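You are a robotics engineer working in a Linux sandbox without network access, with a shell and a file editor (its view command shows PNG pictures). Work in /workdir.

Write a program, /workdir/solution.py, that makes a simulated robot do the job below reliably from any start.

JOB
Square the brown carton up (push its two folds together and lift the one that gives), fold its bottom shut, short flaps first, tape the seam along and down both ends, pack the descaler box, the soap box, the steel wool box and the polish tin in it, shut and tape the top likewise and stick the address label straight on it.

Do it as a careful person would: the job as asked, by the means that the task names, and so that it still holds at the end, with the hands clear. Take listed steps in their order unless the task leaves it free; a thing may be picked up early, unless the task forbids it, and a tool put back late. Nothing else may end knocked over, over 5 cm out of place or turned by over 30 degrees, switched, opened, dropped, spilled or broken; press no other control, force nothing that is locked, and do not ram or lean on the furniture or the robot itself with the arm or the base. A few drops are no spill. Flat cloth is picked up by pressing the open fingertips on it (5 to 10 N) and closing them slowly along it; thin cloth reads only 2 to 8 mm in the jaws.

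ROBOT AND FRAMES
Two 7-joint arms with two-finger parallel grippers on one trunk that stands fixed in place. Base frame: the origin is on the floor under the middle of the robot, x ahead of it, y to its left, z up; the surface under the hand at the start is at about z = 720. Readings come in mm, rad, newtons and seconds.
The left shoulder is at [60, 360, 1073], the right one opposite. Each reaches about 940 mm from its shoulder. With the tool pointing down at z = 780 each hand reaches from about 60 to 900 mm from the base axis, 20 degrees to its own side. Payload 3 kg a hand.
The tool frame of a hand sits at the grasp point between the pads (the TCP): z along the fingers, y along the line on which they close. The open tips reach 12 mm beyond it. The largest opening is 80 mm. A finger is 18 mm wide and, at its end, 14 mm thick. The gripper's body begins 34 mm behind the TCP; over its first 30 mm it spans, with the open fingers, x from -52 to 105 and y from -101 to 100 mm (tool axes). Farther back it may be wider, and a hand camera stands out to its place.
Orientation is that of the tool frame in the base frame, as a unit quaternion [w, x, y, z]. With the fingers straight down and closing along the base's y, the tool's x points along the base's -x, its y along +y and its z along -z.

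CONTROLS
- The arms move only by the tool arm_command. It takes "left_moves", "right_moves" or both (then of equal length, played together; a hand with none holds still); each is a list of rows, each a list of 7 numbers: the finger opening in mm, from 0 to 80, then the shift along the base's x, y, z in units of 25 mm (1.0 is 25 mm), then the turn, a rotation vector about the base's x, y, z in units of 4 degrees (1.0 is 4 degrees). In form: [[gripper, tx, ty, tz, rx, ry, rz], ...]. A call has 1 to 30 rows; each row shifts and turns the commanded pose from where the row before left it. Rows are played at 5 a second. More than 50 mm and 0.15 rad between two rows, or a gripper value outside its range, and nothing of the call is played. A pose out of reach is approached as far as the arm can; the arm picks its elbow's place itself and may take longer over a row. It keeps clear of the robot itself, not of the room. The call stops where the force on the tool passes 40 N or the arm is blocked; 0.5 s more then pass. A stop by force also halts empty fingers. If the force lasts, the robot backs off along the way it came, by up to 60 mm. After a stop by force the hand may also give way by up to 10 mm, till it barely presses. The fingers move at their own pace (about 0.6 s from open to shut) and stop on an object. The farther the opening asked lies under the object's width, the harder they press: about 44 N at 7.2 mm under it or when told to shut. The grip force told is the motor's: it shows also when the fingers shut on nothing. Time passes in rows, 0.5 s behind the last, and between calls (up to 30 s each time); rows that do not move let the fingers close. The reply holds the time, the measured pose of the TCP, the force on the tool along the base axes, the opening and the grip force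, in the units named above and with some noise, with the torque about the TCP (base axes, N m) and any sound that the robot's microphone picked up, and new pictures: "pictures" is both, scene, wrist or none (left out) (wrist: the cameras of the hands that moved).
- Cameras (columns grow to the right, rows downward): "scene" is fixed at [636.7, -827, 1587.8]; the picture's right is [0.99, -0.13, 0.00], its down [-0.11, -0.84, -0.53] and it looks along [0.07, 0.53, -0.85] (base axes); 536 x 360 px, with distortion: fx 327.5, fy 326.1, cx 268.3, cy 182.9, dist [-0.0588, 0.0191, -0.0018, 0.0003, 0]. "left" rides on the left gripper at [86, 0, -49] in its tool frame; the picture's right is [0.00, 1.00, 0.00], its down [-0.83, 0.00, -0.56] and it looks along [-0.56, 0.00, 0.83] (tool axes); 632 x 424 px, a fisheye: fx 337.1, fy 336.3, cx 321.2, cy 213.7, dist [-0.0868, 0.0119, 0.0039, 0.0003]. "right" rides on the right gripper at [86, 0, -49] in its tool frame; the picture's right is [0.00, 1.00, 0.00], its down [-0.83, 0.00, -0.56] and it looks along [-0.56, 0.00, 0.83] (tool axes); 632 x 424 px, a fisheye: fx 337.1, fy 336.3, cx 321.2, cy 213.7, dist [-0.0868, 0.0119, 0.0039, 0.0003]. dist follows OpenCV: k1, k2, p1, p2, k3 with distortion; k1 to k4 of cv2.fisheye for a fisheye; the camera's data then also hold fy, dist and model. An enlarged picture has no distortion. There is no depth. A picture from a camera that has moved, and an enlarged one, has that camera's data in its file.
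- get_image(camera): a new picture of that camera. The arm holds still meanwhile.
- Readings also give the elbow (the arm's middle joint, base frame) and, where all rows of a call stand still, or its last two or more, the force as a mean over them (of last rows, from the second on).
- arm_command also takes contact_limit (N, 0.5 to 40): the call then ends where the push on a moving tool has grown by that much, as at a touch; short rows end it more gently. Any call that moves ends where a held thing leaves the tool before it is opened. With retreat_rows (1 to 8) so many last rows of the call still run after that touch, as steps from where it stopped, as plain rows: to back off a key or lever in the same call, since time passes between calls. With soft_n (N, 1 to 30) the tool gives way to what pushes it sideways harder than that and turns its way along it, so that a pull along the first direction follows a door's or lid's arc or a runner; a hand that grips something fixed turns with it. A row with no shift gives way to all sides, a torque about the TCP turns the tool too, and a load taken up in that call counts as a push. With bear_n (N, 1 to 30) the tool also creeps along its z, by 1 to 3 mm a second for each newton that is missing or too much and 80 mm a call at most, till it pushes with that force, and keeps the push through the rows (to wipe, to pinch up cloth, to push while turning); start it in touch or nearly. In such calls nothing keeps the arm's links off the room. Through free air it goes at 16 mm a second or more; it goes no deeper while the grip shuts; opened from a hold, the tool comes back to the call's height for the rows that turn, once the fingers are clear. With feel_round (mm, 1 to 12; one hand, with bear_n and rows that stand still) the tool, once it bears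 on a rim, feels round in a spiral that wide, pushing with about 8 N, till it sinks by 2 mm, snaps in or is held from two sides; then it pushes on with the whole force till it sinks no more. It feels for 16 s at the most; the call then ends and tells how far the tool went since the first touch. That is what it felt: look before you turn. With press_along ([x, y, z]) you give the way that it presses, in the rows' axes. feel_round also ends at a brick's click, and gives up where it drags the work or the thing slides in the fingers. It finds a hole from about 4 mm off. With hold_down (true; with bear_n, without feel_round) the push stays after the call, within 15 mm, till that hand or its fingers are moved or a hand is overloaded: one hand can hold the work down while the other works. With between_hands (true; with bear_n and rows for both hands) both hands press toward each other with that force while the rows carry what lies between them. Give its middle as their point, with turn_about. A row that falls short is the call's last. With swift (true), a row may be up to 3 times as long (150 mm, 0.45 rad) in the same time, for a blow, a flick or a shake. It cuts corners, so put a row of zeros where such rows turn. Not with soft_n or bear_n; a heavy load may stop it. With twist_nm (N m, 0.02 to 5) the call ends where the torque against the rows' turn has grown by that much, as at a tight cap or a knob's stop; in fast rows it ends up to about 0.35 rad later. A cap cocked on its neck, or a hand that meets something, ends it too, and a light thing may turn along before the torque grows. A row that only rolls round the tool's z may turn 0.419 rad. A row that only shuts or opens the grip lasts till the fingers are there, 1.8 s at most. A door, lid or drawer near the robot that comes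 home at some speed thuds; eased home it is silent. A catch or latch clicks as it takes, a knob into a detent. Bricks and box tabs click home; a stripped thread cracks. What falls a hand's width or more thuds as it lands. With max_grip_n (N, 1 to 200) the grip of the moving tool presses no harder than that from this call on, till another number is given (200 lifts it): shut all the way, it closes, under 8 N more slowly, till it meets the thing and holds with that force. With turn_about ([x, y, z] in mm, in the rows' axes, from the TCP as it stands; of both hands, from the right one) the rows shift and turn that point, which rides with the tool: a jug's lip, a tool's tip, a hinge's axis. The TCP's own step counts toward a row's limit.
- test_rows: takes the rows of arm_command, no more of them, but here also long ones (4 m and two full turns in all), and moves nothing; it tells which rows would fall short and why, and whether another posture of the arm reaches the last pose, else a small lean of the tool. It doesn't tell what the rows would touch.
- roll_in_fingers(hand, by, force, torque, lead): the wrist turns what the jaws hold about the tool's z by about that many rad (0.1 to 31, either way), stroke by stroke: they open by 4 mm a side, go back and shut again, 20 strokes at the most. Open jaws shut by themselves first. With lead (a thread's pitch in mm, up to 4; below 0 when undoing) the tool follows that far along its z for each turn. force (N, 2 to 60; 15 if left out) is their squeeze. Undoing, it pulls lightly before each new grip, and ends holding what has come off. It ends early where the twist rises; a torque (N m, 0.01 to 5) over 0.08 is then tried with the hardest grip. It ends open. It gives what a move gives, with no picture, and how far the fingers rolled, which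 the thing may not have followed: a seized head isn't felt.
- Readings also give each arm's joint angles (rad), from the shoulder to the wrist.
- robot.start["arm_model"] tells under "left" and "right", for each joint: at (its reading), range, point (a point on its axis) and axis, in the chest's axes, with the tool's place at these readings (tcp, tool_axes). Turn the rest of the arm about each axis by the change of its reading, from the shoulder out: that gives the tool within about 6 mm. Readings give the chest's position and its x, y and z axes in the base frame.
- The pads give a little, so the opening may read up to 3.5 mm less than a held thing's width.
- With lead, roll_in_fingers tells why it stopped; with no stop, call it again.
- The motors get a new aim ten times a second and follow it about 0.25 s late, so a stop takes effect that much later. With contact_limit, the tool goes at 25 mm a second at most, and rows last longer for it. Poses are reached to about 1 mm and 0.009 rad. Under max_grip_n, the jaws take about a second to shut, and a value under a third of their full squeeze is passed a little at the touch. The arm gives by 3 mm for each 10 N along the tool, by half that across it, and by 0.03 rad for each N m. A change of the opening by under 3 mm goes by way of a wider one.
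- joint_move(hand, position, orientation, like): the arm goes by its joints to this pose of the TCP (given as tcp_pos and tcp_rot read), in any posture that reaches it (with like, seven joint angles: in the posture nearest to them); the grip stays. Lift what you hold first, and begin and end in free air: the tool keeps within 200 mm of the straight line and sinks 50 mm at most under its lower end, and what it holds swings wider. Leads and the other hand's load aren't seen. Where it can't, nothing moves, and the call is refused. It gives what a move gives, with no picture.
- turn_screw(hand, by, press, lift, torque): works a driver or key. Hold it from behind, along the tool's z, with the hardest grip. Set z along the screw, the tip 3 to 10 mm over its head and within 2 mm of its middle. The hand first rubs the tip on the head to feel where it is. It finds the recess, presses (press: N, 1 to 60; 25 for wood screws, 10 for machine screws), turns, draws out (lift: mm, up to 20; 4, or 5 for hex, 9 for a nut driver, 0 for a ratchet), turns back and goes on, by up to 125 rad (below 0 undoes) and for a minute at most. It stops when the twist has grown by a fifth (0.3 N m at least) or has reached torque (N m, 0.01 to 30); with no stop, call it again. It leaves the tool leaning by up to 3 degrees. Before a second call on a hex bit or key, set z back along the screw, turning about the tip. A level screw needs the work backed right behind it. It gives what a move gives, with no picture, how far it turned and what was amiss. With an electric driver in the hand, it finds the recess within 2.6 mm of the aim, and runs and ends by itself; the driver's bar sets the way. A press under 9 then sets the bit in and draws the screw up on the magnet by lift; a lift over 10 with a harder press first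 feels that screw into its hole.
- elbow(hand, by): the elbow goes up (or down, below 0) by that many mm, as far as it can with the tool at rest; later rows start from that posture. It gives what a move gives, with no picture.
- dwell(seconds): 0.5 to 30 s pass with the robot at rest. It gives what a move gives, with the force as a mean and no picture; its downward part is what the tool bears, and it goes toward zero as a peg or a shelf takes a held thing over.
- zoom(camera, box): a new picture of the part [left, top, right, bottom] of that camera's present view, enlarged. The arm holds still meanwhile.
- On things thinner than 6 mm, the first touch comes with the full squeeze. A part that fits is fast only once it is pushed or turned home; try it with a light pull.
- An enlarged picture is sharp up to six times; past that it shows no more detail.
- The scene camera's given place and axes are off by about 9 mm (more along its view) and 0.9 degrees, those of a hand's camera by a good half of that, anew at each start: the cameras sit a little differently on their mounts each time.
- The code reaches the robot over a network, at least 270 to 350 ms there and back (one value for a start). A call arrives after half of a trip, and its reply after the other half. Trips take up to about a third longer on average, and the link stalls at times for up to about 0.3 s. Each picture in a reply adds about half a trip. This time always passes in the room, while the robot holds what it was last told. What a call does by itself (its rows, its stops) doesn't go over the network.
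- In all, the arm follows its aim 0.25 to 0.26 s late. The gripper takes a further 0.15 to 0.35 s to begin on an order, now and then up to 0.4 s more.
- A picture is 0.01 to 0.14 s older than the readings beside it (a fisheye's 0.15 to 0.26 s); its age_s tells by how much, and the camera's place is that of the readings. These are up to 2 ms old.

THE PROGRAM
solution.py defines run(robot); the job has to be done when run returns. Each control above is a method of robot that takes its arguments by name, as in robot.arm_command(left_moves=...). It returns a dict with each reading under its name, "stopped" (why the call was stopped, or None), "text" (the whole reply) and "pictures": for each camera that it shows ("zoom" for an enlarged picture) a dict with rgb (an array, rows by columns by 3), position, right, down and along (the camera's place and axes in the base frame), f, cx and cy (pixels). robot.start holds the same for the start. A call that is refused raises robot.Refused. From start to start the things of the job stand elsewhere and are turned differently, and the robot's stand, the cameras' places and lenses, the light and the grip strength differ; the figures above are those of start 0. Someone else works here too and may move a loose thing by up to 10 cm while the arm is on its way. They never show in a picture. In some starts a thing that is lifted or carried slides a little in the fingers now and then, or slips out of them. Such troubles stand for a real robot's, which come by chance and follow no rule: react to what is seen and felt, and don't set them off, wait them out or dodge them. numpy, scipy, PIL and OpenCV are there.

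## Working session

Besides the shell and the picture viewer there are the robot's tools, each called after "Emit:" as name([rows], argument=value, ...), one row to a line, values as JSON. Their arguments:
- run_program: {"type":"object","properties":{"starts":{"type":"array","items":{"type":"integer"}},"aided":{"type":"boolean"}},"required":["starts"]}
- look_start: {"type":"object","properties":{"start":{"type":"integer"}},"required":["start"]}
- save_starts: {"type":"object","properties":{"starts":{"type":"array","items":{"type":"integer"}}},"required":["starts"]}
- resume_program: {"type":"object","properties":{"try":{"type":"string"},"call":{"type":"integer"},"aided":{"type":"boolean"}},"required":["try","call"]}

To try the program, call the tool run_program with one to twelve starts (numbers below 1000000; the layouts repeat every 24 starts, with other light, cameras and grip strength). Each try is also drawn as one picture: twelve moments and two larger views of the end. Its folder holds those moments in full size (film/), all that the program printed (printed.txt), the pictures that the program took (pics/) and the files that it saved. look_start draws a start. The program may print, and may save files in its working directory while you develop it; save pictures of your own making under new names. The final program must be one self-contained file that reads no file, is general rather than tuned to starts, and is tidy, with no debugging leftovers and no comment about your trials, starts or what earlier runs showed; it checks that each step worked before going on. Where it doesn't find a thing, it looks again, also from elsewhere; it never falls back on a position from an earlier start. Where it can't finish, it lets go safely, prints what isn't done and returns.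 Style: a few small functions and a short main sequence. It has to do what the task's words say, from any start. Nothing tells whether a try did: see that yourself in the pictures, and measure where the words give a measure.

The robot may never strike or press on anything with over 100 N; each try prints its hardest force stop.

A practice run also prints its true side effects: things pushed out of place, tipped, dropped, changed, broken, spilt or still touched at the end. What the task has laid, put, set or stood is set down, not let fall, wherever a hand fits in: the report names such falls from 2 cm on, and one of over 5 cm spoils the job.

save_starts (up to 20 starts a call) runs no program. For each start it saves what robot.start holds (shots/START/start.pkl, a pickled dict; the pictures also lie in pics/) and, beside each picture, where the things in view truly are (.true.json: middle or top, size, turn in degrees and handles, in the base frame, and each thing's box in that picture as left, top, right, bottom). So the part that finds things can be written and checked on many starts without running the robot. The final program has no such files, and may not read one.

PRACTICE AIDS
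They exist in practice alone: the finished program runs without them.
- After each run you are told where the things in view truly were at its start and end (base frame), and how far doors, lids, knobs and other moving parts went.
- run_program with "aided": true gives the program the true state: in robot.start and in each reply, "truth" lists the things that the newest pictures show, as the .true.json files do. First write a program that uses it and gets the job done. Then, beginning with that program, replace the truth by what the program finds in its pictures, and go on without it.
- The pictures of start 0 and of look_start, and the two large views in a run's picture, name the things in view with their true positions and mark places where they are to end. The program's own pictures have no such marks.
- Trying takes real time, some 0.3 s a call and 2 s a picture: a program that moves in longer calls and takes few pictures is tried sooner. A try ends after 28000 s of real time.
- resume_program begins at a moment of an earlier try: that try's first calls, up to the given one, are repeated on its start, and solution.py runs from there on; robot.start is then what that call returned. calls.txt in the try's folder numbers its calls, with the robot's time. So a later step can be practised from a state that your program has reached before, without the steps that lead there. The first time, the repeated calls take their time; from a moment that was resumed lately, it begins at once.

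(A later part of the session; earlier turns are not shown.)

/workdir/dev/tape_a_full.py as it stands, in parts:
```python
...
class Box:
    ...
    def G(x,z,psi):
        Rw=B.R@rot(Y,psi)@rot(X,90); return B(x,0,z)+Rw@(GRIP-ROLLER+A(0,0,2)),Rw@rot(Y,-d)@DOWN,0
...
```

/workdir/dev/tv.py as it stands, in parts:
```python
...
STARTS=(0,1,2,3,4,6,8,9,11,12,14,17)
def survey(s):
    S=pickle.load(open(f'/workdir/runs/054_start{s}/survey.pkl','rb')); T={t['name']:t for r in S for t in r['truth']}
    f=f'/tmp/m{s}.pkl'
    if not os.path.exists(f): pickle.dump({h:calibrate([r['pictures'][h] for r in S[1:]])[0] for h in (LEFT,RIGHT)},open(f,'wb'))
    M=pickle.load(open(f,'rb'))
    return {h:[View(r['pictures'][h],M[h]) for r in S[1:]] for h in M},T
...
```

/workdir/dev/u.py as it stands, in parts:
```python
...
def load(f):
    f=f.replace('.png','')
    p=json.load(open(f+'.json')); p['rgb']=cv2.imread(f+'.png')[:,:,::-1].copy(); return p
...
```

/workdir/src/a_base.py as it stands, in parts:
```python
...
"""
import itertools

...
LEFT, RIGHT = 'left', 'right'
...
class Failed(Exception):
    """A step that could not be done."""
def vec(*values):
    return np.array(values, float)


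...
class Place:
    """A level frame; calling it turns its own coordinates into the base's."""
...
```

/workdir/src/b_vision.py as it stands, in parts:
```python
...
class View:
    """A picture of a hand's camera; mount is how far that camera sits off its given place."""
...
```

```bash
cd /workdir && ls shots | tr '\n' ' '; ls shots/0 shots/0/pics; python3 - <<'E'
import json,glob
for s in range(22):
    T={}
    for f in glob.glob(f'shots/{s}/**/*.true.json',recursive=True):
        d=json.load(open(f)); d=d['things'] if isinstance(d,dict) and 'things' in d else d
        for t in d: T[t['name']]=t
    if s==0: print([n for n in T])
    def f(n):
        t=T.get(n)
        return '      ?      ' if not t else '%d,%d/%d'%(t['centre'][0],t['centre'][1],t.get('yaw',0))
    print(s,*[n[:2].upper()+':'+f(n) for n in ['brown carton','tape gun','descaler box','soap box','steel wool box','polish tin','address label']],[f(n) for n in T if 'basket' in n or 'board' in n or 'tray' in n][:2])
E
```

```text
0 1 10 11 12 13 14 15 16 17 18 19 2 20 21 22 23 3 4 5 6 7 8 9 shots/0:
pics
start.pkl

shots/0/pics:
000_left.json
000_left.png
000_left.true.json
000_right.json
000_right.png
000_right.true.json
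000_scene.json
000_scene.png
000_scene.true.json
['brown carton', 'descaler box', 'brown carton inside', 'soap box', 'steel wool box', 'polish tin', 'address label', 'brown carton back bottom flap', 'brown carton front bottom flap', 'brown carton left bottom flap', 'orange t-shirt', 'brown carton back wall', 'grey board', 'brown carton left wall', 'wash basket', 'label feeder']
0 BR:672,-384/-93 TA:      ?       DE:629,-163/173 SO:738,-177/173 ST:641,-71/173 PO:750,-85/83 AD:875,-74/-79 ['689,-125/83', '800,205/-90']
1 BR:688,-225/-89 TA:      ?       DE:615,-31/-170 SO:723,-12/-170 ST:599,60/-170 PO:708,79/100 AD:858,61/-79 ['661,23/100']
2 BR:691,-282/-92 TA:      ?       DE:725,60/4 SO:616,52/4 ST:732,-32/4 PO:622,-40/-86 AD:860,22/-71 ['674,11/-86']
3 BR:711,-297/-75 TA:      ?       DE:702,74/78 SO:678,-33/78 ST:792,54/78 PO:768,-53/-12 AD:907,71/-84 ['734,11/-12', '800,305/-90']
4 BR:667,-359/-89 TA:      ?       DE:725,-41/4 SO:615,-49/4 ST:732,-132/4 PO:622,-141/-86 AD:874,-74/-97 []
5 BR:687,-231/-81 TA:      ?       DE:751,84/-14 SO:644,111/-14 ST:728,-5/-14 PO:622,22/-104 AD:869,77/-90 ['686,54/-104', '800,355/-90']
6 BR:747,-272/-97 TA:      ?       DE:701,-45/-98 SO:717,64/-98 ST:610,-31/-98 PO:626,78/172 AD:852,66/-94 ['664,16/172']
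7 BR:705,-239/-106 TA:      ?       DE:736,135/-3 SO:627,141/-3 ST:731,43/-3 PO:621,50/-93 AD:863,94/-87 ['679,93/-93']
8 BR:684,-276/-67 TA:      ?       DE:734,75/-5 SO:625,84/-5 ST:727,-17/-5 PO:617,-8/-95 AD:864,68/-89 ['676,34/-95', '800,305/-90']
9 BR:755,-222/-84 TA:      ?       DE:737,139/-5 SO:627,148/-5 ST:729,48/-5 PO:620,56/-95 AD:857,102/-89 ['678,99/-95', '800,355/-90']
10 BR:761,-216/-95 TA:      ?       DE:753,75/0 SO:643,76/0 ST:753,-17/0 PO:643,-16/-90 AD:873,31/-83 ['698,30/-90', '800,305/-90']
11 BR:716,-372/-108 TA:      ?       DE:741,-46/12 SO:633,-69/12 ST:760,-137/12 PO:652,-159/-78 AD:893,-43/-113 ['696,-102/-78', '800,205/-90']
12 BR:709,-298/-89 TA:      ?       DE:634,-58/-170 SO:743,-40/-170 ST:619,32/-170 PO:727,51/100 AD:872,68/-108 ['681,-5/100']
13 BR:701,-289/-76 TA:      ?       DE:739,72/-2 SO:629,75/-2 ST:736,-20/-2 PO:626,-17/-92 AD:882,62/-100 ['682,29/-92', '800,305/-90']
14 BR:657,-255/-89 TA:      ?       DE:663,-60/-166 SO:770,-34/-166 ST:641,29/-166 PO:748,55/104 AD:892,43/-87 ['705,-3/104', '800,305/-90']
15 BR:713,-278/-100 TA:      ?       DE:769,17/2 SO:659,13/2 ST:772,-75/2 PO:662,-79/-88 AD:889,58/-88 ['716,-30/-88']
16 BR:659,-281/-85 TA:      ?       DE:749,-57/-97 SO:762,52/-97 ST:658,-46/-97 PO:671,63/173 AD:879,39/-76 []
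17 BR:762,-387/-116 TA:      ?       DE:772,-13/-2 SO:662,-8/-2 ST:768,-105/-2 PO:659,-100/-92 AD:902,-50/-100 []
18 BR:717,-335/-82 TA:      ?       DE:712,7/-10 SO:604,26/-10 ST:697,-84/-10 PO:588,-65/-100 AD:847,-78/-79 ['800,255/-90', '650,-28/-100']
19 BR:678,-288/-97 TA:      ?       DE:745,51/-16 SO:639,81/-16 ST:720,-37/-16 PO:614,-8/-106 AD:902,50/-97 ['679,23/-106']
20 BR:708,-240/-100 TA:      ?       DE:735,70/0 SO:625,70/0 ST:735,-22/0 PO:625,-22/-90 AD:884,25/-90 ['680,25/-90']
21 BR:710,-250/-90 TA:      ?       DE:735,70/0 SO:625,70/0 ST:735,-22/0 PO:625,-22/-90 AD:884,25/-90 ['680,25/-90']
```

```bash
cd /workdir && sed -n '/^def run/,$p' solution.py; df -h . | tail -1; nproc; cat dev/t1.py; sed -n '/^def run/,$p' runs/049_start21/solution.py; cut -c1-160 runs/049_start21/printed.txt; sed -n '/^def run/,$p' runs/050_start21/solution.py | head -24
```

```text
def run(robot):
    b=Bot(robot); out=[dict(robot.start)]
    b.follow({h:[(A(*b.pos(h)[:2],max(b.pos(h)[2],1020)),None,80)] for h in (L,Rr)})
    for l,r in ((((640,60,1100),T15),((640,-350,1100),T15)),(((600,200,1030),DOWN),((620,-600,1100),T15)),(((700,130,1050),RB),((700,-420,1050),RA)),(((660,60,1000),DOWN),((640,-420,1000),DOWN)),(((680,100,1050),RA),((700,-330,1050),RB))):
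        out.append(b.follow({L:[(*l,80)],Rr:[(*r,80)]},tail=2,pictures='wrist')); b.show('v',q=1)
    pickle.dump(out,open('survey.pkl','wb'))
/dev/vda        252G  2.1G   80G   3% /
2
exec(open('/workdir/dev/tv.py').read())
E={}
for s in STARTS:
    V,T=survey(s); o=[]; t0=time.time()
    def rep(k,p,t,dyaw=0,per=360):
        if p is None: print('NONE',s,k); return
        e=err(p,t,dyaw,per)
        if 'tin' in k: e[2]=0
        if np.abs(e).max()>5: print('BAD',s,k,e,p.score); return
        E.setdefault(k,[]).append([*e,p.score*100])
    for h,i in ((LEFT,0),(LEFT,2),(LEFT,3)):
        for n in GOODS: rep(f'{n} {h}{i}',find_good(V[h][i],n,(520,880),(-330,T['wash basket']['centre'][1]-150)),T[n],0,180)
    c=np.mean([T[n]['centre'] for n in GOODS],0)
    rep('board',fit([V[LEFT][0]],BOARD,Place(c[0],c[1],0),30,90),T['grey board'],90,180)
    sp,sh=densest(V[LEFT][0],patch(Place(0,0,0,795),(780,980),(-200,T['wash basket']['centre'][1]-150),0,4),72,(0,360),(0,.25),.6); print(s,sp[:2]-T['address label']['centre'][:2],round(sh,2),round(time.time()-t0),end='; ',flush=True)
print()
for k,v in E.items(): v=np.array(v); print(k,'mean',v.mean(0),'sd',v.std(0),'max',np.abs(v-v.mean(0)).max(0),'minscore',v[:,3].min().round())
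def run(robot):
    b=Bot(robot); h=Rr; b.grip[L]=0; b.grip[h]=0; d=0
    B=Box((639.5,-333),-2.5,818)
    Rg=rot(Z,10); p0=A(737,-662,751)+Rg@GRIP; R0=Rg@DOWN
    b.move(h,p0+A(0,0,150),R0,50); b.move(h,p0,R0); b.move(h,g=0,tail=6,max_grip_n=200); inhand(b,'grip'); b.by(h,(0,0,200)); inhand(b,'up')
    def G(x,z,psi):
        Rw=B.R@rot(Y,psi)@rot(X,90); return B(x,0,z)+Rw@(GRIP-ROLLER+A(0,0,2)),Rw@rot(Y,-d)@DOWN,0
    p,R,_=G(170,50,50); b.move(h,p+A(-60,-180,0),R); inhand(b,'turned')
    b.move(h,*G(170,50,50)); inhand(b,'over')
    b.follow({h:[G(165,0,65),G(150,-55,85)]},tail=2); inhand(b,'far')
grip 5 grip 21.9 44.9 F [-0.7  1.5  2.6] M [0.07, 0.29, -0.01] [-1.8  0.6 -3. ] [-95.3 -17.5  -3.4]
up 8 grip 21.9 44.6 F [-0.8 -0.5 -4.7] M [-0.15, 0.3, -0.02] [-2.4 -0.  -1.4] [-95.8 -16.9  -2.9]
turned 11 grip 21.9 45.0 F [ 0.8 -1.2 -3.8] M [-0.03, 0.31, -0.03] [-1.5  0.8 -1.9] [-95.2 -17.2  -2.6]
over 14 grip 21.9 45.3 F [-0.6  0.  -3.9] M [0.02, 0.26, 0.01] [-1.3  0.4 -3.4] [-94.9 -17.6  -3.8]
far 17 grip 21.9 44.4 F [-0.5  0.1 -3.8] M [-0.01, 0.14, -0.04] [-1.4  0.  -3.1] [-95.2 -16.7  -3. ]
def run(robot):
    b=Bot(robot); h=Rr; b.grip[L]=0; b.grip[h]=0; d=0
    B=Box((639.5,-333),-2.5,818)
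    Rg=rot(Z,10); p0=A(737,-662,751)+Rg@GRIP; R0=Rg@DOWN
    def G(x,z,psi):
        Rw=B.R@rot(Y,psi)@rot(X,90); return B(x,0,z)+Rw@(GRIP-ROLLER+A(0,0,2)),Rw@rot(Y,-d)@DOWN,0
    def where(tag):
        Rw=b.R(h)@DOWN.T@rot(Y,d); P=B.R.T@(b.pos(h)-Rw@(GRIP-ROLLER+A(0,0,2))-B.c); print(tag,b.n,'roller',P,'F',b.F(h),'M',round(b.M(h)[1],2),'FL',b.F(L)); inhand(b,tag); return P
    def snap(x):
        pic=b.img('scene'); u,v=proj(pic,B(x,0,0)); b.zoom('scene',(u-70,v-55,u+70,v+55))
    b.move(h,*G(125,-55,85),contact_limit=4); x=where('touch')[0]
    b.move(h,bear_n=5,press_along=[-1,0,0],hold_down=True,tail=3); x=where('bear')[0]
    b.move(h,*G(x,-2,85),step=6,bear_n=5,press_along=[-1,0,0],hold_down=True); x=where('up')[0]; dx=x-135.25
    b.follow({h:[G(121+(dx+14)*np.cos(np.radians(a)),3+14*np.sin(np.radians(a)),85-a/6) for a in range(15,91,15)]+[G(108,17,68)]},tail=2); where('corner')
    b.move(h,bear_n=8,press_along=[0,0,-1],hold_down=True,tail=4); x=where('bear')[0]
    b.by(L,(0,0,22),tail=2); b.by(L,B.R@A(0,72,0),step=20); b.by(L,(0,0,-25),contact_limit=4); b.move(L,bear_n=16,press_along=[0,0,-1],hold_down=True,tail=6); where('left')
    b.by(h,B.R@A(-109-x,0,0),step=8,bear_n=8,press_along=[0,0,-1],hold_down=True); x,_,z=where('top')
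    b.follow({h:[G(x,z,psi) for psi in range(64,39,-4)]},tail=1); where('turned')
    b.move(h,bear_n=6,press_along=[0,0,-1],hold_down=True,tail=6); z=where('bear')[2]
    b.follow({h:[G(-121-13*np.sin(np.radians(a)),z-14+13*np.cos(np.radians(a)),40-a/6) for a in range(0,91,15)]+[G(-134,z-22,25)]},tail=2); P=where('corner')
    b.move(h,bear_n=5,press_along=[1,0,0],hold_down=True,tail=6); P=where('bear')
    b.by(h,(0,0,-58-P[2]),step=6,bear_n=5,press_along=[1,0,0],hold_down=True); P=where('down'); b.show('q',[h],1)
    r=b.follow({h:[G(P[0],-58,psi) for psi in range(28,53,3)]},tail=2); where('cut')
    b.move(h,*G(P[0]-30,-50,55))
```

```bash
cd /workdir && cat > src/d_arms.py <<'E'


# ---------------------------------------------------------------- the arms

class Stopped(Failed):
    """A move that ended before its time."""


class Hand:
    """One arm with its readings, the pose that it was last told, and its camera."""

    def __init__(self, robot, name):
        self.robot, self.name, self.side = robot, name, 1 if name == LEFT else -1
        self.readings, self.heard, self.mount = dict(robot.start), '', np.zeros(6)
        self.aim, self.gap = self.pose(), 80

    def read(self, what):
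        return np.array(self.readings[f'{self.name}_{what}'], float)

    def pose(self):
        return self.read('tcp_pos'), Rotation.from_quat(np.roll(self.read('tcp_rot'), -1)).as_matrix()

    def call(self, control, **arguments):
        self.readings.update(getattr(self.robot, control)(**arguments))

    def follow(self, path, **options):
        return play({self: path}, **options)

    def move(self, position=None, axes=None, gap=None, **options):
        return self.follow([(position, axes, gap)], **options)

    def shift(self, offset, **options):
        return self.move(self.aim[0] + offset, **options)

    def rise(self, height, **options):
        self.shift(Z * max(height - self.aim[0][2], 0), **options)

    def touch(self, offset, force=4):
        """Moves on till something is felt, and tells whether anything was."""
        return self.shift(offset, contact_limit=force)

    def bear(self, force, along=-Z, offset=0, **options):
        """Presses with a force, on the spot or while moving, and keeps it up afterwards."""
        self.shift(offset, bear_n=force, press_along=list(along), hold_down=True, **options)

    def grip(self, force=200):
        """Shuts the fingers and tells how thick the thing between them is."""
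        self.move(gap=0, tail=5, max_grip_n=force)
        return self.read('opening')

    def jump(self, position, axes, like):
        """Goes to a pose by the joints, in the posture nearest to a given one."""
        self.call('joint_move', hand=self.name, position=list(position), like=like,
                  orientation=list(np.roll(Rotation.from_matrix(axes).as_quat(), 1)))
        self.aim = self.pose()
        if self.readings['stopped']:
            raise Stopped(self.readings['stopped'])

    def wait(self, seconds):
        self.call('dwell', seconds=seconds)

    def look(self, position=None, axes=None):
        if position is not None:
            self.move(position, axes, 80, tail=1)
        self.call('get_image', camera=self.name)
        return View(self.readings['pictures'][self.name], self.mount)

    def reaches(self, position, axes):
        return np.linalg.norm(position - 207 * axes[:, 2] - vec(60, 360 * self.side, 1073)) < 785


def row(before, after):
    """The command that leads from one (position, axes) to the next (position, axes, gap)."""
    turn = np.degrees(Rotation.from_matrix(after[1] @ before[1].T).as_rotvec())
    return [float(after[2]), *((after[0] - before[0]) / 25).tolist(), *(turn / 4).tolist()]


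def in_steps(paths, step):
    """Cuts the hands' paths of (position, axes, gap) into equally many short steps; None keeps a value."""
    steps = {hand: [(*hand.aim, hand.gap)] for hand in paths}
    for goals in zip(*paths.values()):
        goals = {hand: [old if new is None else new for old, new in zip(steps[hand][-1], goal)]
                 for hand, goal in zip(paths, goals)}
        turns = {hand: Rotation.from_matrix(goals[hand][1] @ steps[hand][-1][1].T).as_rotvec() for hand in paths}
        count = int(max(max(np.linalg.norm(goals[hand][0] - steps[hand][-1][0]) / step, np.linalg.norm(turns[hand]) / 0.14)
                        for hand in paths) - 1e-6) + 1
        for hand, (position, _, gap) in goals.items():
            start, axes, _ = steps[hand][-1]
            steps[hand] += [(start + (position - start) * t, Rotation.from_rotvec(turns[hand] * t).as_matrix() @ axes, gap)
                            for t in np.arange(1, count + 1) / count]
    return {hand: poses[1:] for hand, poses in steps.items()}


def play(paths, step=45, tail=0, brushing=False, **options):
    """Moves the hands along their paths together and tells whether a touch that was asked for ended it.

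    Brushing fingers may lose what they touch and go on; any other stop raises Stopped."""
    steps = {hand: poses + poses[-1:] * tail for hand, poses in in_steps(paths, step).items()}
    first = next(iter(paths))
    while steps[first]:
        moves = {f'{hand.name}_moves': [row(a, b) for a, b in zip([hand.aim] + poses, poses[:30])] for hand, poses in steps.items()}
        reply = first.robot.arm_command(**moves, **options)
        stopped = reply['stopped']
        done = int(re.search(r'row (\d+)|$', stopped).group(1) or 30) if stopped else 30
        for hand, poses in steps.items():
            hand.readings.update(reply)
            hand.heard += ''.join(re.findall(r'heard:.*', reply['text']))
            *hand.aim, hand.gap = poses[:done][-1]
            at_rest = tail and len(poses) <= 30 and np.linalg.norm(hand.read('contact_force')) < 2
            if stopped or at_rest or 'bear_n' in options or f'{hand.name} hand out of reach' in reply['text']:
                hand.aim = hand.pose()
        if stopped and 'as was asked' in stopped:
            return True
        if stopped and brushing and 'left the tool' in stopped:
            rest = {hand: poses[done:] or poses[-1:] for hand, poses in steps.items()}
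            return play(rest, step, 0, brushing, **options)
        if stopped:
            raise Stopped(stopped)
        steps = {hand: poses[30:] for hand, poses in steps.items()}
    return False


def attempt(what, step, *arguments, tries=3):
    """Repeats a step till it reports success."""
    for _ in range(tries):
        result = step(*arguments)
        if result:
            return result
    raise Failed(what)
E
sed -i 's/^import itertools$/import itertools\nimport re/' src/a_base.py
python3 - <<'E'
exec(open('/workdir/dev/tv.py').read())
import json
for s in STARTS:
    V,T=survey(s); g=T.get('tape gun') or [t for n,t in T.items() if 'gun' in n][0]
    b=T['grey board']; B=Place(*b['centre'][:2],b['yaw']+90); G=Place(*g['centre'][:2],g['yaw'])
    br=min(B(a*110,c*85,0)[1] for a in(1,-1) for c in(1,-1))
    print(s,'gun',g['centre'],g['yaw'],'left %.0f'%(G(34,8,0)[1]+54),'board right %.0f'%br,b['size'],'basket',T['wash basket']['centre'][1]-145, 'table' , [ (n,t['centre'],t.get('size')) for n,t in T.items() if 'table' in n or 'bench' in n])
E
grep -o "stopped in row[^\"]*" -h runs/*/printed.txt | sed 's/row [0-9]*/row N/' | sort | uniq -c | sort -rn | cut -c1-220 | head
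```

```text
0 gun [726.0, -752.0, 749.0] 3.0 left -688 board right -223 [170.0, 220.0, 6.0] basket 60.0 table []
1 gun [727.0, -653.0, 749.0] 6.0 left -587 board right -80 [170.0, 220.0, 6.0] basket 160.0 table []
2 gun [734.0, -639.0, 749.0] -7.0 left -581 board right -81 [170.0, 220.0, 6.0] basket 160.0 table []
3 gun [717.0, -694.0, 749.0] 16.0 left -623 board right -114 [170.0, 220.0, 6.0] basket 160.0 table []
4 gun [728.0, -795.0, 749.0] 22.0 left -721 board right -182 [170.0, 220.0, 6.0] basket 60.0 table []
6 gun [717.0, -683.0, 749.0] 19.0 left -610 board right -105 [170.0, 220.0, 6.0] basket 160.0 table []
8 gun [723.0, -682.0, 749.0] 26.0 left -606 board right -60 [170.0, 220.0, 6.0] basket 160.0 table []
9 gun [727.0, -594.0, 749.0] 13.0 left -525 board right 5 [170.0, 220.0, 6.0] basket 210.0 table []
11 gun [715.0, -748.0, 749.0] -2.0 left -687 board right -208 [170.0, 220.0, 6.0] basket 60.0 table []
12 gun [722.0, -692.0, 749.0] -9.0 left -635 board right -108 [170.0, 220.0, 6.0] basket 160.0 table []
14 gun [725.0, -651.0, 749.0] -10.0 left -595 board right -112 [170.0, 220.0, 6.0] basket 160.0 table []
      8 stopped in row N (right hand): the force on the tool changed by as much as was asked; the commanded pose now l
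      3 stopped in row N (right hand): the held thing left the tool; the commanded pose is now the measured one
      3 stopped in row N (right hand): the force on the tool changed by as much as was asked; the commanded pose now lies on the row's line, as far along as the tool got
      2 stopped in row N (right hand): the arm was blocked (forearm on something outside); the commanded pose is now t
      1 stopped in row N (right hand): the force on the tool passed its limit at 52 N (the readings are from after th
      1 stopped in row N (right hand): the force on the tool passed its limit at 50 N (the readings are from after the
      1 stopped in row N (right hand): the force on the tool passed its limit at 45 N (the readings are from after the
      1 stopped in row N (right hand): the force on the tool passed its limit at 44 N (the readings are from after the
      1 stopped in row N (right hand): the force on the tool passed its limit at 42 N (the readings are from after the stop); the commanded pose is now the measured one
      1 stopped in row N (right hand): the force on the tool passed its limit at 40 N (the readings are from after theTraceback (most recent call last):
  File "<stdin>", line 4, in <module>
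IndexError: list index out of range
```

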